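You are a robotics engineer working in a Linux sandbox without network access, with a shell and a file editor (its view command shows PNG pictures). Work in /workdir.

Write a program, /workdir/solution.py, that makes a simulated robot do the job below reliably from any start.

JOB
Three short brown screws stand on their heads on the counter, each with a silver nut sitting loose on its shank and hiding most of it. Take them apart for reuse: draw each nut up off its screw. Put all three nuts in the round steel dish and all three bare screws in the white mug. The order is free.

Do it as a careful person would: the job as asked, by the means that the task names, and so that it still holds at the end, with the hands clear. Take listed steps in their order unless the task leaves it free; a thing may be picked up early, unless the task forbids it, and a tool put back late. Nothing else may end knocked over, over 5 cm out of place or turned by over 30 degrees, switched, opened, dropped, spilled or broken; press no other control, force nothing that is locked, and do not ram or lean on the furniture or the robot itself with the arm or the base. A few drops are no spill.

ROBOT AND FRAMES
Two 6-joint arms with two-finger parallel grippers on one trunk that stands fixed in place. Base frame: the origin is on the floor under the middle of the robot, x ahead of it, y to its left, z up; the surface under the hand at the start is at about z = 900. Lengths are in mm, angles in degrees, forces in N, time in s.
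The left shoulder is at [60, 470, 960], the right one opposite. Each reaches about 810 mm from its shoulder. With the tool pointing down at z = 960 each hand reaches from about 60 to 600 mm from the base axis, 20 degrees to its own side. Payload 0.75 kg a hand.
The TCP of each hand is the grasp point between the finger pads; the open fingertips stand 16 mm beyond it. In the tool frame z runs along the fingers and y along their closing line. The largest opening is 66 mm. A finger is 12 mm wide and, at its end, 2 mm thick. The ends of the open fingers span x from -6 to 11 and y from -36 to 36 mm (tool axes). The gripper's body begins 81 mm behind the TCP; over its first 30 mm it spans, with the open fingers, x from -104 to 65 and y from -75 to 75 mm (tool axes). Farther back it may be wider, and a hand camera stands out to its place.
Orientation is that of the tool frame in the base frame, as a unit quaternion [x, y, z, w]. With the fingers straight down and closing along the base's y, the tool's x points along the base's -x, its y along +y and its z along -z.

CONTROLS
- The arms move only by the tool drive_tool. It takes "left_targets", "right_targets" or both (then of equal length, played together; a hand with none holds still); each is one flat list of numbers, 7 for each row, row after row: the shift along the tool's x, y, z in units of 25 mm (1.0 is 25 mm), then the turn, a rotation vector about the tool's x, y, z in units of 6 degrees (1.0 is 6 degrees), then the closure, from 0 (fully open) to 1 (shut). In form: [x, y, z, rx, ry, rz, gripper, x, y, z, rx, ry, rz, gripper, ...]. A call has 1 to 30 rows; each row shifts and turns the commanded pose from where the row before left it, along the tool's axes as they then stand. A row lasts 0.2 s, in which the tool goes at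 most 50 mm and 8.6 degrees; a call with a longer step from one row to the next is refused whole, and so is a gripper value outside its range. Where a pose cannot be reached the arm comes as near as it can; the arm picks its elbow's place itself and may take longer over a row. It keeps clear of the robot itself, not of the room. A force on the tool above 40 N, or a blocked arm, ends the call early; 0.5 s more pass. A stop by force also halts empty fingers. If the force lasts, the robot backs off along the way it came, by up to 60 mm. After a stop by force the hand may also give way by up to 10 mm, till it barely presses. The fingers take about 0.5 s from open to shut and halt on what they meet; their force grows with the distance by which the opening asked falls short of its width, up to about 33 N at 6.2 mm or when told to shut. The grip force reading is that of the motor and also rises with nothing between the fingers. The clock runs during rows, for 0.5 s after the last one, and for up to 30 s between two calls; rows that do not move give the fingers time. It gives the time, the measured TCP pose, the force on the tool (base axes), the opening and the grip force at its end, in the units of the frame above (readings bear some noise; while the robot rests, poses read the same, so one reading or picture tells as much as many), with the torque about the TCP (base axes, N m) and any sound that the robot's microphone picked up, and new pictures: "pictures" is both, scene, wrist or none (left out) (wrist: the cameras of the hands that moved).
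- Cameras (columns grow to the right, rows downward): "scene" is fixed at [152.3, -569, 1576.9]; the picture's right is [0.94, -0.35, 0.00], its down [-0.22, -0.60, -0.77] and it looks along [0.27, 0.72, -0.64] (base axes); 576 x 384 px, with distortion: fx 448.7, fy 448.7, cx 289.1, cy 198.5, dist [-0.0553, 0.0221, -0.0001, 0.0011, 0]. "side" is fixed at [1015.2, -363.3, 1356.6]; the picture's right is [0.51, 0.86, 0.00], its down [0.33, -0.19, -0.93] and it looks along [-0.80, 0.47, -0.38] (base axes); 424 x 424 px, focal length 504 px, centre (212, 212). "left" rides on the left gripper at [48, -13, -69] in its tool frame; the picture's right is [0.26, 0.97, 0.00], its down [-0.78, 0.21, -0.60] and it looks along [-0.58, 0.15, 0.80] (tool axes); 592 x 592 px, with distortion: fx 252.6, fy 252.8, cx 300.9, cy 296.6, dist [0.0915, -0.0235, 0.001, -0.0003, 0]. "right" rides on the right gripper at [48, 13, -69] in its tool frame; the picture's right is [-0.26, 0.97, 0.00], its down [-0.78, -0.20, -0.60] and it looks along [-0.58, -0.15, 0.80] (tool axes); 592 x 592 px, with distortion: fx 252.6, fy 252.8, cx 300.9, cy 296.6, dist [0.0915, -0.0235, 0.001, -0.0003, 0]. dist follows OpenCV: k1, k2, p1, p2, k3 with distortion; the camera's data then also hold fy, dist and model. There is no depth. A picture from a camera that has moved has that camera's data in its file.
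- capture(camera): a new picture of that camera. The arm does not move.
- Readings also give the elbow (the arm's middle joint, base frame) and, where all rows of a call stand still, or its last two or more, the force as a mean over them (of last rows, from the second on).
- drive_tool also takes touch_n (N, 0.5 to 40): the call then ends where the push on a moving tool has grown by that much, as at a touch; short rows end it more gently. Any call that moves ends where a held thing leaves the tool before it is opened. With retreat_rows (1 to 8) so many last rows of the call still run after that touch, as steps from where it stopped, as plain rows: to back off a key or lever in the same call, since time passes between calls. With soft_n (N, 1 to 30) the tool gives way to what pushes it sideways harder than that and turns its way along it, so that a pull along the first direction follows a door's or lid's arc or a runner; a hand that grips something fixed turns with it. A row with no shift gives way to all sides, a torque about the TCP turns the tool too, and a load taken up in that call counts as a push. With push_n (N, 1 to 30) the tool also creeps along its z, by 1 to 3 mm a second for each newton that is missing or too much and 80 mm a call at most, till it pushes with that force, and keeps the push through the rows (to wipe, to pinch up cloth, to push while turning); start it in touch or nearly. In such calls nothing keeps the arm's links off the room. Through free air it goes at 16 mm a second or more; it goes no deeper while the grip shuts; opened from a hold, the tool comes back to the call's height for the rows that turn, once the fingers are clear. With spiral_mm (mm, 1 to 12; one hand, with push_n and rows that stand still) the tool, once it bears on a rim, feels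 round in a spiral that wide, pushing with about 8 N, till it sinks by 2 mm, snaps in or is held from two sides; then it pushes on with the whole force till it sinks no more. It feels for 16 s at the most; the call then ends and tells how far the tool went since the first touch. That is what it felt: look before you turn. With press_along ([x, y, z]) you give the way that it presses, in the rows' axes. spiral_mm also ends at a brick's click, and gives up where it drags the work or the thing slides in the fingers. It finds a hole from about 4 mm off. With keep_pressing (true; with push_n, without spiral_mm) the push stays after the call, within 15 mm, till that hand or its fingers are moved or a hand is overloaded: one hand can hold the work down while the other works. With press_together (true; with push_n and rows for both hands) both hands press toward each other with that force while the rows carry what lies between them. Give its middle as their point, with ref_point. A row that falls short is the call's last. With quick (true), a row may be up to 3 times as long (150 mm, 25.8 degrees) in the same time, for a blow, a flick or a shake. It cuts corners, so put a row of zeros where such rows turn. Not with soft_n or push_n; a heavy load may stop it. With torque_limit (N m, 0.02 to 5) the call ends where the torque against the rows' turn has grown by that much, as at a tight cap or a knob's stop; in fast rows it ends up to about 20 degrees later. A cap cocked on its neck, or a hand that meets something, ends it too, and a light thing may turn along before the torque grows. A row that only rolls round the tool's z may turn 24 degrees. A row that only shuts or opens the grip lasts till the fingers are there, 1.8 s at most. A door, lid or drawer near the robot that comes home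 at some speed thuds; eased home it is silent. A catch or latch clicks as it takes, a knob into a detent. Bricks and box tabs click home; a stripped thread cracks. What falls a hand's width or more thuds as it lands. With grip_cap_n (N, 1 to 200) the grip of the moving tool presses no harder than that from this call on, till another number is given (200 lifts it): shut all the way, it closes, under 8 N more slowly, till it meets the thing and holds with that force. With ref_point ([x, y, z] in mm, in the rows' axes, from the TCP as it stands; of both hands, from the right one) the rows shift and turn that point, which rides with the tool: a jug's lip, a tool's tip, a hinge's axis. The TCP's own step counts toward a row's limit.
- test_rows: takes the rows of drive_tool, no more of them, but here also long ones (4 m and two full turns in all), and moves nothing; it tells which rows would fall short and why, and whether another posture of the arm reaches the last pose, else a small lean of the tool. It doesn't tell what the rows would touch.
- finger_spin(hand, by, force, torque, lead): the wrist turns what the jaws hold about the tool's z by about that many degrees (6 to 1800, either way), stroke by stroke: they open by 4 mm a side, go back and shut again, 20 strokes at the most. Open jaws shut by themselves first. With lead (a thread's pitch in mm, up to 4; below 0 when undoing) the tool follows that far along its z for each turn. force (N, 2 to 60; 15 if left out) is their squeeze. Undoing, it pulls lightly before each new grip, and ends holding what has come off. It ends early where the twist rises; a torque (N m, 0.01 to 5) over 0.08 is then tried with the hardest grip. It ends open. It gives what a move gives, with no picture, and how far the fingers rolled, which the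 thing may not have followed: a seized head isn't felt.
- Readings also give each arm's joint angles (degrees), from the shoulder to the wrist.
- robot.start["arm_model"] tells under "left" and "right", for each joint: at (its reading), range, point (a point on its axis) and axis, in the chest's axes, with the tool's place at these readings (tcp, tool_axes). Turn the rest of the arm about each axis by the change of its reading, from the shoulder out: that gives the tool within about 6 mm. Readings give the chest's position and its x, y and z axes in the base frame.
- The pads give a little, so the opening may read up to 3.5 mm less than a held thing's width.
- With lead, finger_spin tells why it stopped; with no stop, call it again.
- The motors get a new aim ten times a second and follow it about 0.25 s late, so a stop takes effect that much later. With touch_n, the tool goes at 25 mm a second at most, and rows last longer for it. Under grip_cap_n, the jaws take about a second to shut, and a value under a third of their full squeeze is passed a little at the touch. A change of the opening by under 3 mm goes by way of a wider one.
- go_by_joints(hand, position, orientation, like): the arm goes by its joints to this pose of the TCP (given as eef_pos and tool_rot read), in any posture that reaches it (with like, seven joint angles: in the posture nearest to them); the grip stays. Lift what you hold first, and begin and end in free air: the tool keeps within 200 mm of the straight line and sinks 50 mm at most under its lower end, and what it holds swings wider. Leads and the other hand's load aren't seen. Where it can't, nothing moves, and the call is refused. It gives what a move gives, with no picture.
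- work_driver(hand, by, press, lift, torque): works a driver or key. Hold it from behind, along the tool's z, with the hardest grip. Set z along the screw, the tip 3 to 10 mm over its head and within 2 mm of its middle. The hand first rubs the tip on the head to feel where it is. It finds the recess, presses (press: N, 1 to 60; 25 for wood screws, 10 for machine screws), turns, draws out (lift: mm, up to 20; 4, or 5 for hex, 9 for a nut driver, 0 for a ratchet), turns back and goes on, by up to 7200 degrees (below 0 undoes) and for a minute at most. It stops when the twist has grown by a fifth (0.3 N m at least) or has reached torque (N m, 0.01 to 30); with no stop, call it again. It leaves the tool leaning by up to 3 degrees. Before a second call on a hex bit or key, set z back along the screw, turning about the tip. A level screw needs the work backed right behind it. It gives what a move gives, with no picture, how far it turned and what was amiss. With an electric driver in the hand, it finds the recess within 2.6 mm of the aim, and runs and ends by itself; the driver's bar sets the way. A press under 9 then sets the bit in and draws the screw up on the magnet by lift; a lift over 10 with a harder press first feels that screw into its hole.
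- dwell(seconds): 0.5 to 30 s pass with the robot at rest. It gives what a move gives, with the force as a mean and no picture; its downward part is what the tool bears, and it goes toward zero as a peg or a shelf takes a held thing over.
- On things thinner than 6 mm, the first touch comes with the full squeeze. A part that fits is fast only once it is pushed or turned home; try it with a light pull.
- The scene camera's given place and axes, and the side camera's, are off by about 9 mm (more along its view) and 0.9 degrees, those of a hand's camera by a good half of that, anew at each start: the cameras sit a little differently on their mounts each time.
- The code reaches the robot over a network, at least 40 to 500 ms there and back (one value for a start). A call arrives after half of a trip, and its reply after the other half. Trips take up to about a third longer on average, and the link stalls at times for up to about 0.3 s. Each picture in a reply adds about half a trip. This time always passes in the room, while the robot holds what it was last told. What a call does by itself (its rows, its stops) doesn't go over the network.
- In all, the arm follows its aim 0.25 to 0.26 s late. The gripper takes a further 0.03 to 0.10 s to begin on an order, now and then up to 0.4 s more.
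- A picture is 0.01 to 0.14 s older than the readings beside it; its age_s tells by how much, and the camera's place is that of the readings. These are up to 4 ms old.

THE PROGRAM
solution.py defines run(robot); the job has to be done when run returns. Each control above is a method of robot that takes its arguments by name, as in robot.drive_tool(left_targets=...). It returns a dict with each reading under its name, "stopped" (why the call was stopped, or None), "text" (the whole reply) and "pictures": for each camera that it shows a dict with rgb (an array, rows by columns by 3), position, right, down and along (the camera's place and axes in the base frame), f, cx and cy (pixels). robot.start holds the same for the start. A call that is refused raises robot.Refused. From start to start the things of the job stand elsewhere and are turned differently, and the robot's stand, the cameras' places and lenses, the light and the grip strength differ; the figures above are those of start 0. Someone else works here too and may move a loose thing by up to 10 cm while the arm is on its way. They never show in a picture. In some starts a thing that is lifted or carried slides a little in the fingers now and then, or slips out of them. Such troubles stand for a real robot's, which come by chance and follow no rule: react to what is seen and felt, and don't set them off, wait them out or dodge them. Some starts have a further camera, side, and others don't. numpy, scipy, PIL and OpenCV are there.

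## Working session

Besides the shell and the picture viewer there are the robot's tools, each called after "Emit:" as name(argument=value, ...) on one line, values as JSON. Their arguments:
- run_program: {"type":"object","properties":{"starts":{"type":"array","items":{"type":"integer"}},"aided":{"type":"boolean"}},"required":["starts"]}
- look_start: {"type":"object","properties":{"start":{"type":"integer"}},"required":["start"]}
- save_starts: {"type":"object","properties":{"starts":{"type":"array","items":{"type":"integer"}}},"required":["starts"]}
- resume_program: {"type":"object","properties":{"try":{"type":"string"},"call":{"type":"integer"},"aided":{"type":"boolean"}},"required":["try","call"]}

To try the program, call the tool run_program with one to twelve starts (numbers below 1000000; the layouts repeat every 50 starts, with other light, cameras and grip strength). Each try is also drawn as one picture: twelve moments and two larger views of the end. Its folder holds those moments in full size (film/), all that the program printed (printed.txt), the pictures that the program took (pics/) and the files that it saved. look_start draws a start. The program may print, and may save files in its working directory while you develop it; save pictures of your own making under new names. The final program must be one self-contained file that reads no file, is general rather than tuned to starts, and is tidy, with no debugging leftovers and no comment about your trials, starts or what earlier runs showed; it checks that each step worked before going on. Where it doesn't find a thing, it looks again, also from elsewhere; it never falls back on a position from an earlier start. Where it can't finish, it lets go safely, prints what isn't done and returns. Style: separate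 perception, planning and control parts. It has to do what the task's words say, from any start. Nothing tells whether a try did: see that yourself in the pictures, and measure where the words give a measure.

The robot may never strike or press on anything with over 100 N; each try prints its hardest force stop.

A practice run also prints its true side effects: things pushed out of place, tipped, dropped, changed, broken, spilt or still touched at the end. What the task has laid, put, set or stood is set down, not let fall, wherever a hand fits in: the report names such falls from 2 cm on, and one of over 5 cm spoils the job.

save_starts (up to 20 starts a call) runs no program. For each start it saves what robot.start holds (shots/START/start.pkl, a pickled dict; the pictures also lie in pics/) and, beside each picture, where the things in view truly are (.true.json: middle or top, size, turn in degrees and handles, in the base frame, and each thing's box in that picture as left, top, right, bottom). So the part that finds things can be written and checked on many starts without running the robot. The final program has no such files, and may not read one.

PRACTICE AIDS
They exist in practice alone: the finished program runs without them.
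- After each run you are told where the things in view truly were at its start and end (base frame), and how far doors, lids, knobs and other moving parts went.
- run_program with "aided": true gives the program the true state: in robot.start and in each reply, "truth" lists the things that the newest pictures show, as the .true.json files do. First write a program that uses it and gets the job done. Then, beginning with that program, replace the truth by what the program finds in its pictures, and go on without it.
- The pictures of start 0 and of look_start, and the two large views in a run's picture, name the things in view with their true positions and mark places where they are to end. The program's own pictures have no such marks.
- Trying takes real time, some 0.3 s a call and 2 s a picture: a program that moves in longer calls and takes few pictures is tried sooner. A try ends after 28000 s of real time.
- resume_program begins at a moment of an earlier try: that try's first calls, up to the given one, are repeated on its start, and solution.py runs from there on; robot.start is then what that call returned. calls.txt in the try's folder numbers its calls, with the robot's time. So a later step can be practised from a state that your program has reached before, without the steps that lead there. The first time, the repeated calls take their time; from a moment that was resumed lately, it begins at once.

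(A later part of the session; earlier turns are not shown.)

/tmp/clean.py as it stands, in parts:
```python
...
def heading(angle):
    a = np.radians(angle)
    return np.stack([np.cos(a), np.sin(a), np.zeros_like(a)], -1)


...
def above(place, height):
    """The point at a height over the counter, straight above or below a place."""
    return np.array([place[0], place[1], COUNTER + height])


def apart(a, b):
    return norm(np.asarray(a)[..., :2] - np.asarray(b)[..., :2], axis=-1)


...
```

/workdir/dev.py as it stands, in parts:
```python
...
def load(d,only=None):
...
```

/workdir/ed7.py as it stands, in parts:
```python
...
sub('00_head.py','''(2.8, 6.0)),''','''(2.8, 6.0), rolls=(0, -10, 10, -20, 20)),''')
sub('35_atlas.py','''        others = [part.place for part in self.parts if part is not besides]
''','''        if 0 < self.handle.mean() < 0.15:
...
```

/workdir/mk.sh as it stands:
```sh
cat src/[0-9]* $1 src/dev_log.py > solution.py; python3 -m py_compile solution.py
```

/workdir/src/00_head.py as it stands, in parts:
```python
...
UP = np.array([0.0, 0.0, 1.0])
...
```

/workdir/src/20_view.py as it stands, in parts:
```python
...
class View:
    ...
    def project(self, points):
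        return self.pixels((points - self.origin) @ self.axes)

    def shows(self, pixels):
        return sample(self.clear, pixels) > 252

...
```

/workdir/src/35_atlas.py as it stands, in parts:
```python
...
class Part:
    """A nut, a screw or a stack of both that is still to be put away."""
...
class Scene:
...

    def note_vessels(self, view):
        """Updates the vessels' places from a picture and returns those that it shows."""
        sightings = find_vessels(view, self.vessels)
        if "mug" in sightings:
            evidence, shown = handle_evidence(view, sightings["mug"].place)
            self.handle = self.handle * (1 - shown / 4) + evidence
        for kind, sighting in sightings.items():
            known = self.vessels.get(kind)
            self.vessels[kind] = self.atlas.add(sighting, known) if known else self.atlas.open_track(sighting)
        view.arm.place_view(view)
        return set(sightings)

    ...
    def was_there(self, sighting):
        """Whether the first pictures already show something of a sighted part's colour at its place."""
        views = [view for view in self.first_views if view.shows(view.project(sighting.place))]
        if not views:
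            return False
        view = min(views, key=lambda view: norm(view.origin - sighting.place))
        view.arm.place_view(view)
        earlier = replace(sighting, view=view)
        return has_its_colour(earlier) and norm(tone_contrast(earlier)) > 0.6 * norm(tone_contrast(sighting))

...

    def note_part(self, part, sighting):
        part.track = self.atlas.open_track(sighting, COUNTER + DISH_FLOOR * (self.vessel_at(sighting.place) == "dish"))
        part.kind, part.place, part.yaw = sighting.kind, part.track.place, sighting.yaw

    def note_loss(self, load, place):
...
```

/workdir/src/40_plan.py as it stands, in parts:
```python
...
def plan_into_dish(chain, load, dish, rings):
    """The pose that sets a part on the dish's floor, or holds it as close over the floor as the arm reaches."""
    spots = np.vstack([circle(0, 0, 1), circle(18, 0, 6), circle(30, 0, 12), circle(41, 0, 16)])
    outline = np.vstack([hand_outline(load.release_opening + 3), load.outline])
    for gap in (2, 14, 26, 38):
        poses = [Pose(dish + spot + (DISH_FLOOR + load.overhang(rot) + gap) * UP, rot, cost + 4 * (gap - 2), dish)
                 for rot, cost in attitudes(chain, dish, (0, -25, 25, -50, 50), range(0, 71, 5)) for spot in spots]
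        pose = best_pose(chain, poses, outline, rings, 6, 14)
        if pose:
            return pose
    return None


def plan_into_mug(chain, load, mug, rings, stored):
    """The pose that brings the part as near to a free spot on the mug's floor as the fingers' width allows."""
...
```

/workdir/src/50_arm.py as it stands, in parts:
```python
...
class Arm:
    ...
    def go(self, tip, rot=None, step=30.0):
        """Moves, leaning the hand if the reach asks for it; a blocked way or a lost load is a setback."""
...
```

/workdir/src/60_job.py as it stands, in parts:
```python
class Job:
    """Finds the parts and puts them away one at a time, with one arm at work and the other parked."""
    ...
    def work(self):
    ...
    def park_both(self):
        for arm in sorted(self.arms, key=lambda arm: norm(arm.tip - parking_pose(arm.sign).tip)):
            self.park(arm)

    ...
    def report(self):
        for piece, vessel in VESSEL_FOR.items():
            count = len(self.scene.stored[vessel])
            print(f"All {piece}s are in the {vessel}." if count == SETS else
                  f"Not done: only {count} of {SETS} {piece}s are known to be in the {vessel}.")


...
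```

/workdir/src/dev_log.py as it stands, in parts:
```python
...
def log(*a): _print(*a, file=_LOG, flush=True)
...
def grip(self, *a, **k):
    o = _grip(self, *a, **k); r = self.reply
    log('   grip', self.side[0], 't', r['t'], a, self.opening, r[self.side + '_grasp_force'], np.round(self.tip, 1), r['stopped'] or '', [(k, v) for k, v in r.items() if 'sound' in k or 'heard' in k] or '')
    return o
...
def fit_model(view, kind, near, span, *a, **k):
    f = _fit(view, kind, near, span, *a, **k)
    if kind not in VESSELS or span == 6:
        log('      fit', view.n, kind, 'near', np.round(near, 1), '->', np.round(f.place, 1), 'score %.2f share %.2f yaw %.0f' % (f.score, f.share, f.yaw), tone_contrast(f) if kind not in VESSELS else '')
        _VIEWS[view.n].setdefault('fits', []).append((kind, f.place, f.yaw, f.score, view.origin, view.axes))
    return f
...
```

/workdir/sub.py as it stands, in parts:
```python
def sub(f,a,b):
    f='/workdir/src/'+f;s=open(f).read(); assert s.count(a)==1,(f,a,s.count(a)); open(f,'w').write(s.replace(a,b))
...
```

```bash
cd /workdir && cp -r src src_bak21 && cat > ed8.py <<'EOF'
from sub import *
f='35_atlas'
sub(f,'''    def note_vessels(self, view):''','''    def screw_at(self, place):
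        return next((part for part in self.parts if part.kind == "screw" and apart(part.place, place) < 6), None)

    def note_vessels(self, view):''')
sub(f,'''        """Whether the first pictures already show something of a sighted part's colour at its place."""
        views = [view for view in self.first_views if view.shows(view.project(sighting.place))]
        if not views:
''','''        """Whether the first pictures already show some other thing of a sighted part's colour at its place."""
        views = [view for view in self.first_views if view.shows(view.project(sighting.place))]
        if not views or any(apart(track.place, sighting.place) < 20 for track in self.atlas.tracks):
''')
sub(f,'''            return None
        fallen =''','''            return None
        if sighting.kind == "nut" and self.screw_at(sighting.place):  # it has fallen back onto its screw
            return fit_model(view, "stack", near, span, near[2])
        fallen =''')
sub(f,'''    def note_part(self, part, sighting):
''','''    def note_part(self, part, sighting):
        if sighting.kind == "stack" and self.screw_at(sighting.place) not in (None, part):
            self.parts.remove(self.screw_at(sighting.place))
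''')
EOF
cat sub.py; python3 ed8.py; diff -r src src_bak21; cat src/40_plan.py
```

```text
def sub(f,a,b):
    f='/workdir/src/'+f;s=open(f).read(); assert s.count(a)==1,(f,a,s.count(a)); open(f,'w').write(s.replace(a,b))
def between(f,a,b,new):
    p='/workdir/src/'+f;s=open(p).read();i=s.index(a);j=s.index(b,i) if b else len(s);open(p,'w').write(s[:i]+new+s[j:])
# ---------------------------------------------------------------- planning

@dataclass(slots=True)
class Pose:
    tip: np.ndarray
    rot: np.ndarray
    cost: float = 0.0
    anchor: np.ndarray = None  # the place of the vessel that the pose was planned for
    opening: float = None  # of the fingers on their way to a grasp

    def back(self, distance):
        return self.tip - distance * self.rot[:, 2]

    def back_to(self, height):
        """The point at a height over the counter from which the fingers come in along their own line."""
        return self.back((self.tip[2] - COUNTER - height) / self.rot[2, 2])

    @property
    def overhead(self):
        return Pose(self.back_to(TRAVEL_HEIGHT), self.rot)

    @property
    def tilt(self):
        return np.degrees(np.arctan2(norm(self.rot[:2, 2]), -self.rot[2, 2]))


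@dataclass
class Load:
    """A part in the fingers."""
    kind: str
    width: float
    foot: np.ndarray  # in tool axes from the pinch point
    axes: np.ndarray  # the base's axes in tool axes, as they were when it was taken

    @cached_property
    def outline(self):
        radius = NUT_WIDTH / np.sqrt(3) if HOLDS[self.kind].takes == "nut" else HEAD_RADIUS + 0.5
        return self.foot + np.vstack([circle(radius, 0, 10), circle(radius, NUT_HEIGHT, 10)]) @ self.axes.T

    @property
    def release_opening(self):
        return round(self.width) + 4

    @property
    def vessel(self):
        return VESSEL_FOR[HOLDS[self.kind].takes]

    def overhang(self, rot):
        """How far the part's lowest point is below the fingertips."""
        return -(self.outline @ rot[2]).min()


def usual_load(piece):
    return Load(piece, np.mean(HOLDS[piece].widths), HOLDS[piece].height * UP, attitude(0).T)


@cache
def hand_outline(opening):
    """Points on the fingers and on the gripper's body, in tool axes from the pinch point."""
    rail = lattice([-25, -10, 5, 20], np.linspace(-77, 77, 13), [-FINGER_LENGTH, -125])
    camera = lattice([34, 48, 62], np.linspace(-28, 28, 5), [-85, -105, -125])
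    corners = lattice([41], [-52, 52], [-FINGER_LENGTH, -125])
    box = lattice(np.linspace(-108, -40, 5), np.linspace(-40, 40, 5), [-115])
    wrist = lattice([45], np.linspace(-40, 40, 5), np.arange(-140, -220, -15))
    groups = finger_outline(opening, 82), rail, camera, corners, box, wrist
    return np.vstack([group.reshape(-1, 3) for group in groups])


def obstacles(scene, besides=None):
    """Everything that stands on the counter, as upright rings: x, y, radius, bottom, top and half thickness."""
    def ring(foot, radius, top, half_thickness, bottom=-np.inf):
        return *foot[:2], radius, foot[2] + bottom, foot[2] + top, half_thickness

    mug, dish = (scene.vessels[kind].place for kind in VESSELS)
    rings = [ring(mug, (MUG_RADIUS + MUG_BORE) / 2, MUG_HEIGHT, (MUG_RADIUS - MUG_BORE) / 2),
             ring(dish, DISH_RADIUS - 3, DISH_HEIGHT, 4), ring(dish, DISH_BORE + 4, (DISH_FLOOR + DISH_HEIGHT) / 2, 4)]
    rings += [ring(mug + radius * outward, 0, top, HANDLE_WIDTH / 2 + 1.5, bottom)
              for outward in heading(scene.handle_directions)
              for radius, bottom, top in ((48, 26, 74), (57, 29, 74), (65, 34, 68))]
    rings += [ring(dish + spot, 6, DISH_FLOOR + NUT_HEIGHT, 4) for spot in scene.stored["dish"]]
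    rings += [ring(above(part.place, 0), 0, SCREW_LENGTH, 12) for part in scene.parts if part is not besides]
    return np.array(rings)


def clearance(points, rings):
    radius, bottom, top, half_thickness = rings[:, 2:].T
    sideways = apart(points[:, None], rings) - radius
    upward = points[:, 2:] - np.clip(points[:, 2:], bottom + half_thickness, top - half_thickness)
    return (np.hypot(sideways, upward) - half_thickness).min()


def best_pose(chain, poses, outline, rings, least, ample, lift=0.0):
    """The cheapest pose within reach that keeps `least` clear of everything; less than `ample` costs extra."""
    best = None
    for pose in sorted(poses, key=lambda pose: pose.cost):
        if best and pose.cost >= best.cost:
            break
        slacks = chain.slack(np.array([pose.tip, pose.tip + lift * UP, pose.back(25), pose.back(65)]), pose.rot)
        if slacks[:3].min() < 0:
            continue
        room = clearance(pose.tip + outline @ pose.rot.T, rings)
        pose.cost += 2 * max(ample - room, 0) + max(EASY_SLACK - slacks.min(), 0)
        if room >= least and (best is None or pose.cost < best.cost):
            best = pose
    return best


def attitudes(chain, place, turns, pitches, rolls=(0,)):
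    """Attitudes turned from the arm's own bearing of a place, each with how awkward it is."""
    aside, pitch, roll = lattice(turns, pitches, rolls).reshape(-1, 3).T
    awkwardness = 0.12 * abs(aside) + abs(pitch) + 1.5 * abs(roll)
    return zip(attitude(bearing(place - chain.shoulder) + aside, pitch, roll), awkwardness)


def plan_grasp(chain, part, rings, least=1.5):
    """The pose that takes a part, with room for the fingers to shut and with the camera's view of it free."""
    hold, choices, best = HOLDS[part.kind], [], None
    turns, skews = np.arange(-90, 91, 15.0), (0,)
    if part.yaw is not None and SHAPES[part.kind].period:
        turns = part.yaw + hold.yaw - bearing(part.place - chain.shoulder) + np.arange(0, 360, hold.yaw_step)
        skews = hold.skews
    for skew in skews:
        asides = [aside for aside in wrap(turns + skew) if abs(aside) < 115]
        choices += [(rot, cost + abs(skew))
                    for rot, cost in attitudes(chain, part.place, asides, range(-28, 49, 4), hold.rolls)]
    sight_line = np.linspace([14, 0, -4], [48, 0, -80], 12)
    for opening, extra in zip(hold.openings, (0, 20)):
        poses = [Pose(part.place + grasp_offset(hold, rot, opening), rot, cost + extra, opening=opening)
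                 for rot, cost in choices if not best or cost + extra < best.cost]
        outline = np.vstack([hand_outline(opening), *finger_outline(hold.widths[0]), sight_line])
        pose = best_pose(chain, poses, outline, rings, least, 15, lift=25 * (part.kind == "stack"))
        if pose and (not best or pose.cost < best.cost):
            best = pose
    return best


def refine_grasp(grasp, part):
    """The same grasp, brought to the part's newest place and turn."""
    hold, rot = HOLDS[part.kind], grasp.rot
    skew = wrap(part.yaw + hold.yaw - hand_yaw(rot), hold.yaw_step)
    if SHAPES[part.kind].period and (abs(skew) < 12 or len(hold.skews) == 1):
        rot = turn(np.clip(skew, -10, 10) * UP) @ rot
    return replace(grasp, tip=part.place + grasp_offset(hold, rot, grasp.opening), rot=rot)


def grasp_offset(hold, rot, opening):
    """The pinch point from a part's foot; a tilted hand goes a little past it, and higher so that no tip digs in."""
    return np.r_[3 * rot[:2, 2], hold.height + 3.5 * abs(rot[2, 0]) + 0.35 * opening * abs(rot[2, 1])]


def plan_into_dish(chain, load, dish, rings):
    """The pose that sets a part on the dish's floor, or holds it as close over the floor as the arm reaches."""
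    spots = np.vstack([circle(0, 0, 1), circle(18, 0, 6), circle(30, 0, 12), circle(41, 0, 16)])
    outline = np.vstack([hand_outline(load.release_opening + 3), load.outline])
    for gap in (2, 14, 26, 38):
        poses = [Pose(dish + spot + (DISH_FLOOR + load.overhang(rot) + gap) * UP, rot, cost + 4 * (gap - 2), dish)
                 for rot, cost in attitudes(chain, dish, (0, -25, 25, -50, 50), range(0, 71, 5)) for spot in spots]
        pose = best_pose(chain, poses, outline, rings, 6, 14)
        if pose:
            return pose
    return None


def plan_into_mug(chain, load, mug, rings, stored):
    """The pose that brings the part as near to a free spot on the mug's floor as the fingers' width allows."""
    poses = []
    shifts, depths = lattice(np.arange(-12, 19, 3.0), np.arange(-6, 50, 2.0)).reshape(-1, 2, 1).transpose(1, 0, 2)
    for rot, cost in attitudes(chain, mug, (0, -30, 30), range(-15, 71, 5), (0, -7, 7, -14, 14)):
        tips = mug + MUG_HEIGHT * UP - shifts * unit(rot[:, 0] * [1, 1, 0]) + depths * rot[:, 2]
        feet = tips + rot @ load.foot - mug
        crowding = np.maximum(12 - norm(feet[:, :2], axis=1), 0)  # the middle would leave no room for the others
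        crowding += sum(np.maximum(20 - apart(feet, spot), 0) for spot in stored)
        costs = 0.05 * cost + 0.6 * crowding + 2 * np.maximum(feet[:, 2] - MUG_FLOOR - 15, 0)
        poses += [Pose(tips[i], rot, costs[i], mug) for i in np.flatnonzero(chain.slack(tips, rot) > 0)]
    return best_pose(chain, poses, np.vstack([hand_outline(load.release_opening), load.outline]), rings, 3.5, 6)


def plan_storing(chain, load, scene):
    """The pose that sets a part down in its vessel; None if this arm can't."""
    place, rings = scene.vessels[load.vessel].place, obstacles(scene)
    if load.vessel == "dish":
        return plan_into_dish(chain, load, place, rings)
    return plan_into_mug(chain, load, place, rings, scene.stored["mug"])


def plan_setting_down(chain, load, spot, rings):
    poses = [Pose(spot + (load.overhang(rot) + 1.5) * UP, rot, cost)
             for rot, cost in attitudes(chain, spot, (0, -15, 15, -30, 30, -50, 50), range(0, 46, 5))]
    return best_pose(chain, poses, np.vstack([hand_outline(load.release_opening + 6), load.outline]), rings, 6, 15)


def plan_relay(giver, taker, load, scene):
    """Where one arm can set a part down on the counter for another to take it; None if there's no such place."""
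    rings, best = obstacles(scene), None
    spots = lattice(np.arange(scene.edge + 24, 620, 12), np.arange(-216, 217, 12.0), [COUNTER]).reshape(-1, 3)
    for kind, track in scene.vessels.items():
        spots = spots[apart(spots, track.place) > SHAPES[kind].width / 2 + 25]
    tilts = [np.maximum(apart(spots, chain.shoulder) - 565, 0) / 4 for chain in (giver, taker)]
    risks = np.maximum(scene.edge + 80 - spots[:, 0], 0) / 2
    for bound, risk, spot in sorted(zip(tilts[0] / 2 + tilts[1] + risks, risks, spots), key=lambda entry: entry[0]):
        if bound > (best.cost - 5 if best else 90):
            break
        give = plan_setting_down(giver, load, spot, rings)
        take = give and plan_grasp(taker, set_down_part(load, give), rings, least=6)
        if take and (best is None or give.cost / 2 + take.cost + risk < best.cost):
            best = Pose(give.tip, give.rot, give.cost / 2 + take.cost + risk)
    return best


def set_down_part(load, pose):
    """The part as it will stand after it is let go in a pose."""
    return Part(load.kind, above(pose.tip + pose.rot @ load.foot, 0), hand_yaw(pose.rot) - HOLDS[load.kind].yaw, True)


def plan_route(chain, start, goal, scene, load):
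    """Waypoints that keep a carried part from passing over the wrong vessel or near the counter's edge."""
    shunned = next(kind for kind in VESSELS if kind != load.vessel)
    centre, radius = scene.vessels[shunned].place, SHAPES[shunned].width / 2 + 35
    height = max(start[2], goal[2])
    vias = lattice(np.arange(scene.edge + 40, 640, 15), np.arange(-330, 331, 15.0), [height]).reshape(-1, 3)
    vias = np.vstack([(start + goal) / 2, vias[apart(vias, chain.shoulder) < 640]])
    paths = np.concatenate([np.linspace(start, vias, 20), np.linspace(vias, goal, 20)])
    length = apart(vias, start) + apart(vias, goal)
    costs = length * (1 + np.maximum(radius - apart(paths, centre), 0).mean(0) / 2)
    return [goal] if costs[0] < costs.min() + 20 else [vias[costs.argmin()], goal]


def viewpoint(arm, place, distance, rings=None):
    """A pose that has a place in the middle of the hand camera's free field, seen past obstacles if these are given."""
    poses = []
    for rot, cost in attitudes(arm.chain, place, (0,), range(-28, 50, 4), range(-30, 31, 10)):
        tip = place - rot @ (arm.mount[0] + distance * unit(np.array([-0.14, 0, 1])))
        tip[2] = max(tip[2], COUNTER + TRAVEL_HEIGHT + FULL_OPENING / 2 * abs(rot[2, 1]))
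        cost += 100 * max(EASY_SLACK - arm.chain.slack(tip, rot), 0)
        if rings is not None:
            cost += 5 * max(20 - clearance(np.linspace(place, tip + rot @ arm.mount[0], 60), rings), 0)
        poses.append(Pose(tip, rot, cost))
    return min(poses, key=lambda pose: pose.cost)


def hiding_places(scene):
    """Places round the vessels' feet and on both sides of the handle, which a look over the counter may miss."""
    mug, dish = (scene.vessels[kind].place for kind in VESSELS)
    round_mug = heading(HANDLE_DIRECTIONS[scene.handle.argmax()] + np.linspace(12, 348, 7))
    places = np.vstack([mug + (MUG_RADIUS + 18) * round_mug, dish + circle(DISH_RADIUS + 14, 0, 6)])
    return [above(place, 0) for place in places if place[0] > scene.edge and not scene.vessel_at(place)]


def survey_poses(side, round_number):
    """High poses that cover one half of the counter; the rounds look from different places in turn."""
    rounds = (((330, 330, 0, 5), (420, 300, 0, 27), (430, 120, 0, 27), (310, 110, 0, 0), (370, 10, -15, 12)),
              ((250, 260, 0, -5), (470, 230, -10, 25), (410, 50, -35, 25), (290, 20, -45, 10)))
    return [Pose(np.array([x, side * y, COUNTER + 230 - 50 * (round_number % 2)]), attitude(side * yaw, pitch))
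            for x, y, yaw, pitch in rounds[round_number % 2]]


def parking_pose(side):
    return Pose(np.array([320, side * 380, COUNTER + 245]), attitude(0, 8))

Traceback (most recent call last):
  File "/workdir/ed8.py", line 3, in <module>
    sub(f,'''    def note_vessels(self, view):''','''    def screw_at(self, place):
    ~~~^^^^^^^^^^^^^^^^^^^^^^^^^^^^^^^^^^^^^^^^^^^^^^^^^^^^^^^^^^^^^^^^^^^^^^^^^^^^
  File "/workdir/sub.py", line 2, in sub
    f='/workdir/src/'+f;s=open(f).read(); assert s.count(a)==1,(f,a,s.count(a)); open(f,'w').write(s.replace(a,b))
                          ~~~~^^^
FileNotFoundError: [Errno 2] No such file or directory: '/workdir/src/35_atlas'
```

```bash
cd /workdir && cat src/dev_log.py; cat src/10_geometry.py src/20_view.py
```

```text
# ---- development logging
import pickle as _pk, traceback as _tb, time as _time
np.set_printoptions(suppress=True, linewidth=250, precision=2)
_LOG = open('log.txt', 'w'); _VIEWS = []; _MOVES = []
_print = print
def log(*a): _print(*a, file=_LOG, flush=True)
_look, _move, _grip = Arm.look, Arm.move, Arm.grip
def look(self):
    cap = self.robot.capture; got = {}
    class R:
        def capture(_, **k): got.update(cap(**k)); return got
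    robot, self.robot = self.robot, R()
    try: v = _look(self)
    finally: self.robot = robot
    pic = dict(got['pictures'][self.side]); pic['rgb'] = None
    v.n = len(_VIEWS)
    _VIEWS.append(dict(pic=pic, side=self.side, joints=v.joints, offsets=v.offsets, origin=v.origin, axes=v.axes, opening=v.opening, mount=self.mount,
                       tip=self.tip, rot=self.rot, truth=got.get('truth'), t=self.reply['t'], load=self.load and self.load.outline))
    log('   view', v.n, self.side)
    return v
def move(self, tip, rot=None, *a, **k):
    q0, l0, b0 = self.joints, self.lead, self.band
    goal = self.chain.solve(tip, self.rot if rot is None else rot, q0 + self.offsets) - self.offsets
    ok = _move(self, tip, rot, *a, **k); r = self.reply
    _MOVES.append(dict(side=self.side, q0=q0, l0=l0, b0=b0, goal=goal, q=self.joints, ok=ok, err=self.tip - tip))
    log('   move', self.side[0], 't', r['t'], np.round(tip, 1), 'err', np.round(self.tip - tip, 1), 'F', r[self.side + '_contact_force'], 'op', self.opening, r['stopped'] or '', [(k, v) for k, v in r.items() if 'sound' in k or 'heard' in k] or '')
    return ok
def grip(self, *a, **k):
    o = _grip(self, *a, **k); r = self.reply
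    log('   grip', self.side[0], 't', r['t'], a, self.opening, r[self.side + '_grasp_force'], np.round(self.tip, 1), r['stopped'] or '', [(k, v) for k, v in r.items() if 'sound' in k or 'heard' in k] or '')
    return o
Arm.look, Arm.move, Arm.grip = look, move, grip
_fit = fit_model
def fit_model(view, kind, near, span, *a, **k):
    f = _fit(view, kind, near, span, *a, **k)
    if kind not in VESSELS or span == 6:
        log('      fit', view.n, kind, 'near', np.round(near, 1), '->', np.round(f.place, 1), 'score %.2f share %.2f yaw %.0f' % (f.score, f.share, f.yaw), tone_contrast(f) if kind not in VESSELS else '')
        _VIEWS[view.n].setdefault('fits', []).append((kind, f.place, f.yaw, f.score, view.origin, view.axes))
    return f
def _short(x):
    if isinstance(x, Arm): return x.side
    if isinstance(x, Pose): return 'Pose(%s yaw %.0f tilt %.0f cost %.0f op %s)' % (np.round(x.tip, 1), bearing(x.rot[:, 1]) - 90, np.degrees(np.arccos(-x.rot[2, 2] * .9999999)), x.cost, x.opening)
    if isinstance(x, Sighting): return 'S(%s %s %.2f)' % (x.kind, np.round(x.place, 1), x.score)
    if isinstance(x, Track): return 'T(%s n%d)' % (np.round(x.place, 1), len(x.rows))
    if isinstance(x, Part): return 'P(%s %s sb%d)' % (x.kind, np.round(x.place, 1), x.setbacks)
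    if isinstance(x, Load): return 'L(%s %s %s)' % (x.kind, x.width, np.round(x.foot, 1))
    if isinstance(x, Chain): return 'LR'[int(x.shoulder[1] < 0)]
    if isinstance(x, (str, set, bool, np.bool_)) or x is None: return str(x)
    return '.'
def _wrap(owner, name, pre=True):
    f = owner[name] if isinstance(owner, dict) else getattr(owner, name)
    def g(*a, **k):
        if pre: log('>', name, *map(_short, a))
        t = _time.process_time(); r = f(*a, **k)
        if not pre: log('  =', name, *map(_short, a), '->', _short(r), 'cpu %.1f' % (_time.process_time() - t), *([a[0].offsets] if name == 'add' else []))
        if name == 'survey': log('SCENE', *map(_short, a[0].scene.parts), a[0].scene.edge, a[0].scene.handle_directions)
        return r
    owner.__setitem__(name, g) if isinstance(owner, dict) else setattr(owner, name, g)
for _n in 'survey find_vessel put_away look_at inspect pick seize draw_nut deliver store set_down recover look_into'.split(): _wrap(Job, _n)
_wrap(Job, 'grasp_for', False); _wrap(Job, 'vessels_in_place', False); _wrap(Atlas, 'add', False); _wrap(Atlas, 'open_track', False); _wrap(Scene, 'identify', False); _wrap(Scene, 'was_there', False)
for _n in ('plan_storing', 'plan_relay'): _wrap(globals(), _n, False)
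def print(*a): _print(*a); log('PRINT', *a)
_run = run
def run(robot):
    import sys; mon = sys.monitoring; hit = set(); me = run.__code__.co_filename
    def line(code, n):
        if code.co_filename == me: hit.add(n)
        return mon.DISABLE
    mon.use_tool_id(1, 'cov'); mon.register_callback(1, mon.events.LINE, line); mon.set_events(1, mon.events.LINE)
    try: _run(robot)
    except Exception as e:
        log(_tb.format_exc()); raise SystemExit('CRASH ' + repr(e))
    finally:
        import resource; log('cpu', _time.process_time(), 'rss', resource.getrusage(0).ru_maxrss // 1024)
        _pk.dump(hit, open('cov.pkl', 'wb'))
        _pk.dump((robot.start, _VIEWS, _MOVES), open('log.pkl', 'wb'))
# ---------------------------------------------------------------- geometry

def turn(rotvec):
    return Rotation.from_rotvec(rotvec, degrees=True).as_matrix()


def turn_of(matrix):
    return Rotation.from_matrix(matrix).as_rotvec(degrees=True)


def frame(x, y, z):
    """The rotation nearest to three rounded axes."""
    u, _, vt = np.linalg.svd(np.array([x, y, z], float).T)
    return u @ vt


def unit(v):
    return v / (norm(v, axis=-1, keepdims=True) + 1e-12)


def wrap(angle, period=360.0):
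    return (angle + period / 2) % period - period / 2


def heading(angle):
    a = np.radians(angle)
    return np.stack([np.cos(a), np.sin(a), np.zeros_like(a)], -1)


def bearing(v):
    return np.degrees(np.arctan2(v[1], v[0]))


def above(place, height):
    """The point at a height over the counter, straight above or below a place."""
    return np.array([place[0], place[1], COUNTER + height])


def apart(a, b):
    return norm(np.asarray(a)[..., :2] - np.asarray(b)[..., :2], axis=-1)


def circle(radius, height, count):
    return radius * heading(np.linspace(0, 360, count, endpoint=False)) + height * UP


def lattice(*axes):
    return np.stack(np.meshgrid(*axes, indexing="ij"), -1)


def attitude(yaw, pitch=0.0, roll=0.0):
    """Fingers down and closing across the yaw; pitch swings the tips ahead, roll to the left."""
    angles = np.stack(np.broadcast_arrays(yaw, roll, 180 - pitch), -1)
    return Rotation.from_euler("ZXY", angles, degrees=True).as_matrix()


def hand_yaw(rot):
    return bearing(rot[:, 1]) - 90


def finger_outline(opening, length=70.0):
    """Points round each finger's cross-sections, in tool axes from the pinch point."""
    return np.array([[(x, side * (opening / 2 + y), -d)
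                      for d in np.arange(0, length, 4.0)
                      for x in np.linspace(-5 - 0.36 * d, 5 + 0.22 * d, 3)
                      for y in (0, 2 + 0.44 * d)] for side in (-1, 1)])


class Chain:
    """Kinematics of one arm, from its joint angles to the pinch point between the fingertips."""

    def __init__(self, start, side):
        model = start["arm_model"][side]
        chest = np.array(start["chest position"])
        self.live = [i for i, axis in enumerate(model["axis"]) if np.any(axis)]
        self.zero = np.array(model["at"])[self.live]
        self.limits = np.array(model["range"])[self.live]
        self.points = np.array(model["point"])[self.live] + chest
        self.axes = unit(np.array(model["axis"])[self.live])
        self.tool = frame(*model["tool_axes"])
        self.tip = np.array(model["tcp"]) + chest + self.tool @ PINCH
        self.shoulder, elbow, wrist = self.points[[1, 2, 4]]
        self.hand_length = norm(self.tip - wrist)
        self.stretch = norm(elbow - self.shoulder) + norm(wrist - elbow) - STRETCH_MARGIN

    def frames(self, joints):
        """Pinch point, tool axes, and each joint's axis with a point on it."""
        rot, shift, axes, points = np.eye(3), np.zeros(3), [], []
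        for axis, point, step in zip(self.axes, self.points, turn(self.axes * (joints - self.zero)[:, None])):
            axes.append(rot @ axis)
            points.append(rot @ point + shift)
            shift = shift + rot @ (point - step @ point)
            rot = rot @ step
        return rot @ self.tip + shift, rot @ self.tool, np.array(axes), np.array(points)

    def pose(self, joints):
        return self.frames(joints)[:2]

    def solve(self, tip, rot, joints):
        """The joint angles near the given ones that reach a pose."""
        joints = np.array(joints, float)
        for _ in range(30):
            at, axes_now, axes, points = self.frames(joints)
            miss = np.r_[tip - at, 200 * np.radians(turn_of(rot @ axes_now.T))]
            if norm(miss) < 0.01:
                break
            jac = np.r_[np.cross(axes, at - points).T, 200 * axes.T]
            step = np.degrees(np.linalg.solve(jac.T @ jac + np.eye(6), jac.T @ miss))
            joints += step * min(1.0, 15 / abs(step).max())
        return joints

    def slack(self, tip, rot):
        """How much farther the wrist could go before the elbow comes close to straight."""
        return self.stretch - norm(tip - self.hand_length * rot[..., 2] - self.shoulder, axis=-1)

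    def lean(self, tip, rot, slack):
        """The attitude, tilted about the fingertips towards the shoulder as far as the reach asks."""
        step = turn(2 * unit(np.cross(tip - self.shoulder, UP)))
        while self.slack(tip, rot) < slack and rot[2, 2] < -0.4:
            rot = step @ rot
        return rot


# -------------------------------------------------------------- perception

def sample(image, pixels):
    """Bilinear values of an image at an array of (column, row) places."""
    flat = pixels.reshape(-1, 2).astype(np.float32)
    padded = np.zeros((-(-len(flat) // 512) * 512, 2), np.float32)
    padded[:len(flat)] = flat
    values = cv2.remap(image, padded.reshape(-1, 512, 2), None, cv2.INTER_LINEAR, borderMode=cv2.BORDER_REPLICATE)
    return values.reshape(len(padded), -1)[:len(flat)].reshape(pixels.shape[:-1] + image.shape[2:])


def blur(image, sigma):
    return cv2.GaussianBlur(image.astype(np.float32), (0, 0), sigma)


class Image:
    """The colours of a picture. What is derived from them is large and kept for the latest pictures only."""

    def __init__(self, rgb):
        self.rgb = np.asarray(rgb, np.uint8)

    @property
    @lru_cache(maxsize=2)
    def tones(self):
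        """Brightness and blueness on a logarithmic scale, where exposure and colour cast only add a constant."""
        logs = np.log(blur(self.rgb, 0.8) + 12)
        return np.dstack([logs.mean(2), logs[..., 2] - logs[..., 0]])

    @property
    @lru_cache(maxsize=1)
    def slopes(self):
        """Relative change per pixel of brightness and of blueness, along columns and rows."""
        sharp, soft = blur(self.rgb, 0.7), blur(self.rgb, 6) + 5
        planes = sharp.mean(2), 1.5 * (sharp[..., 2] - sharp[..., 0] * soft[..., 2] / soft[..., 0])
        return np.dstack([np.gradient(plane, axis=axis) / (soft.mean(2) + 20) for plane in planes for axis in (1, 0)])


class View:
    """A picture with its camera's pose. `clear` marks the pixels that the fingers don't cover."""

    def __init__(self, picture):
        self.image = Image(picture["rgb"])
        self.focal = np.array([picture["f"], picture.get("fy", picture["f"])])
        self.centre = np.array([picture["cx"], picture["cy"]])
        self.dist = np.array(picture.get("dist", np.zeros(5)), float)
        self.origin = np.array(picture["position"], float)
        self.axes = frame(picture["right"], picture["down"], picture["along"])
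        self.clear = np.zeros(self.image.rgb.shape[:2], np.uint8)
        self.clear[3:-3, 3:-3] = 255

    def pixels(self, local):
        """Where points given in the camera's axes appear; those far out of view land off the picture."""
        depth = np.maximum(local[..., 2], 0.55 * norm(local[..., :2], axis=-1) + 1e-6)
        x, y = local[..., 0] / depth, local[..., 1] / depth
        k1, k2, p1, p2, k3 = self.dist
        r2 = x * x + y * y
        gain = 1 + r2 * (k1 + r2 * (k2 + r2 * k3))
        bent = np.stack([x * gain + 2 * p1 * x * y + p2 * (r2 + 2 * x * x),
                         y * gain + 2 * p2 * x * y + p1 * (r2 + 2 * y * y)], -1)
        return np.where((depth > local[..., 2])[..., None], 10 * bent, bent) * self.focal + self.centre

    def project(self, points):
        return self.pixels((points - self.origin) @ self.axes)

    def shows(self, pixels):
        return sample(self.clear, pixels) > 252

    def from_above(self, height):
        """The picture laid out on a level grid: its points, their tones and whether they are in view."""
        grid = lattice(np.arange(*ZONE_X, CELL), np.arange(*ZONE_Y, CELL), [COUNTER + height])[:, :, 0]
        pixels = self.project(grid)
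        steep = apart(grid, self.origin) < 3 * (self.origin[2] - COUNTER - height)
        return grid, sample(self.image.tones, pixels), self.shows(pixels) & steep

    def without(self, points):
        """The same view with the pixels of a convex body left out."""
        view, hull = copy(self), cv2.convexHull(self.project(points).round().astype(np.int32))
        view.clear = cv2.polylines(cv2.fillConvexPoly(self.clear.copy(), hull, 0), [hull], True, 0, 4)
        return view


def finger_edges(opening, count):
    """Points along the three outline edges at each fingertip, in tool axes from the pinch point."""
    ends = np.array([[(-3.5, 0, 0), (3.5, 0, 0)],
                     [(-19.46, 4.04, -40), (-5.70, 0.20, -2)],
                     [(5.38, 2.40, -2), (9.39, 11.25, -22)]])
    edges = np.linspace(ends[:, 0], ends[:, 1], count, axis=1) + [0, opening / 2 - 0.08, 0]
    return np.concatenate([edges, edges[:, ::-1] * [1, -1, 1]])


def fit_mount(view, opening, origin, axes):
    """The hand camera's true place and axes on the tool, from the fingers' outline; None if it isn't seen."""
    def outline(edges, error):
        pixels = view.pixels((edges - origin - axes @ error[:3]) @ axes @ turn(error[3:]))
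        along = unit(np.gradient(pixels, axis=1))
        return pixels.reshape(-1, 2), (along[..., ::-1] * [1, -1]).reshape(-1, 2)

    grey = view.image.rgb.mean(2)
    edges = finger_edges(opening, 3)
    outward = outline(edges, np.zeros(6))[1]
    shifts = lattice(np.arange(-14, 15.0), np.arange(-14, 15.0), np.arange(-30, 31.0, 2)).reshape(-1, 3)
    pixels = view.pixels((edges.reshape(-1, 3) - origin) @ axes - shifts[:, None])
    soft = blur(np.minimum(grey, 110), 2)
    contrast = (sample(soft, pixels + 3 * outward) - sample(soft, pixels - 3 * outward)).sum(1)
    error = np.r_[shifts[contrast.argmax()], 0, 0, 0]
    edges = finger_edges(opening, 10)
    spread = np.array([4, 4, 8, 0.35, 0.35, 0.35])
    for span in (7, 4, 3):
        pixels, outward = outline(edges, error)
        steps = np.arange(-span, span + 0.1, 0.25)
        across = pixels[:, None] + outward[:, None] * steps[:, None]
        rise = sample(grey, across + outward[:, None]) - sample(grey, across - outward[:, None])
        peak = rise.max(1, keepdims=True)
        weight = np.maximum(rise - peak / 2, 1e-6) * (abs(steps - steps[rise.argmax(1), None]) < 2.5)
        seen = pixels + outward * (weight @ steps / weight.sum(1))[:, None]
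        sharp = peak[:, 0] > 12

        def misfit(e):
            return np.r_[((outline(edges, e)[0] - seen) * outward).sum(1)[sharp] / 0.25, e / spread]

        fit = least_squares(misfit, error, loss="soft_l1", f_scale=2.0)
        error = fit.x
    if (abs(fit.fun[:-6]) < 2).sum() < 0.85 * len(seen):
        return None
    return origin + axes @ error[:3], axes @ turn(error[3:])
```

```bash
cd /workdir && sed -i "s/f='35_atlas'/f='35_atlas.py'/" ed8.py && python3 ed8.py && diff -r src src_bak21; cat > exp10.py <<'EOF'
_draw, _deliver = Job.draw_nut, Job.deliver
def run(robot):
    rng = np.random.default_rng(int(abs(robot.start['pictures']['left']['f']) * 1000)); places = []; screws = []
    def draw_nut(self, arm, stack):
        if len(places) < 2 and all(apart(stack.place, p) > 30 for p in places):
            places.append(stack.place)
            self.scene.parts.append(Part("screw", above(stack.place, 0)))
            arm.go(arm.tip + 22 * UP, step=4.0)
            side = rng.choice([0, 0, 2.5, 5]) * heading(rng.uniform(0, 360))
            arm.go(arm.tip + rng.uniform(3, 25) * UP + side, step=10.0)
            log('DROP nut', arm.tip - stack.place); arm.grip(22); arm.grip(0)
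            arm.go(arm.tip + 10 * UP, step=10.0)
        _draw(self, arm, stack)
    def deliver(self, arm):
        if arm.load.kind == 'screw' and len(screws) < 1 and rng.random() < .6:
            screws.append(1); arm.go(arm.tip + rng.uniform(5, 25) * UP, step=10.0)
            log('DROP screw', arm.tip); arm.grip(12); arm.grip(0)
            arm.go(arm.tip + 10 * UP, step=10.0)
        _deliver(self, arm)
    Job.draw_nut, Job.deliver = draw_nut, deliver
    job = Job(robot)
    job.work()
    job.park_both(); job.report()
EOF
sh mk.sh exp10.py
```

```text
diff -r src/35_atlas.py src_bak21/35_atlas.py
117,119d116
<     def screw_at(self, place):
<         return next((part for part in self.parts if part.kind == "screw" and apart(part.place, place) < 6), None)
< 
166c163
<         """Whether the first pictures already show some other thing of a sighted part's colour at its place."""
---
>         """Whether the first pictures already show something of a sighted part's colour at its place."""
168c165
<         if not views or any(apart(track.place, sighting.place) < 20 for track in self.atlas.tracks):
---
>         if not views:
184,185d180
<         if sighting.kind == "nut" and self.screw_at(sighting.place):  # it has fallen back onto its screw
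<             return fit_model(view, "stack", near, span, near[2])
196,197d190
<         if sighting.kind == "stack" and self.screw_at(sighting.place) not in (None, part):
<             self.parts.remove(self.screw_at(sighting.place))
```

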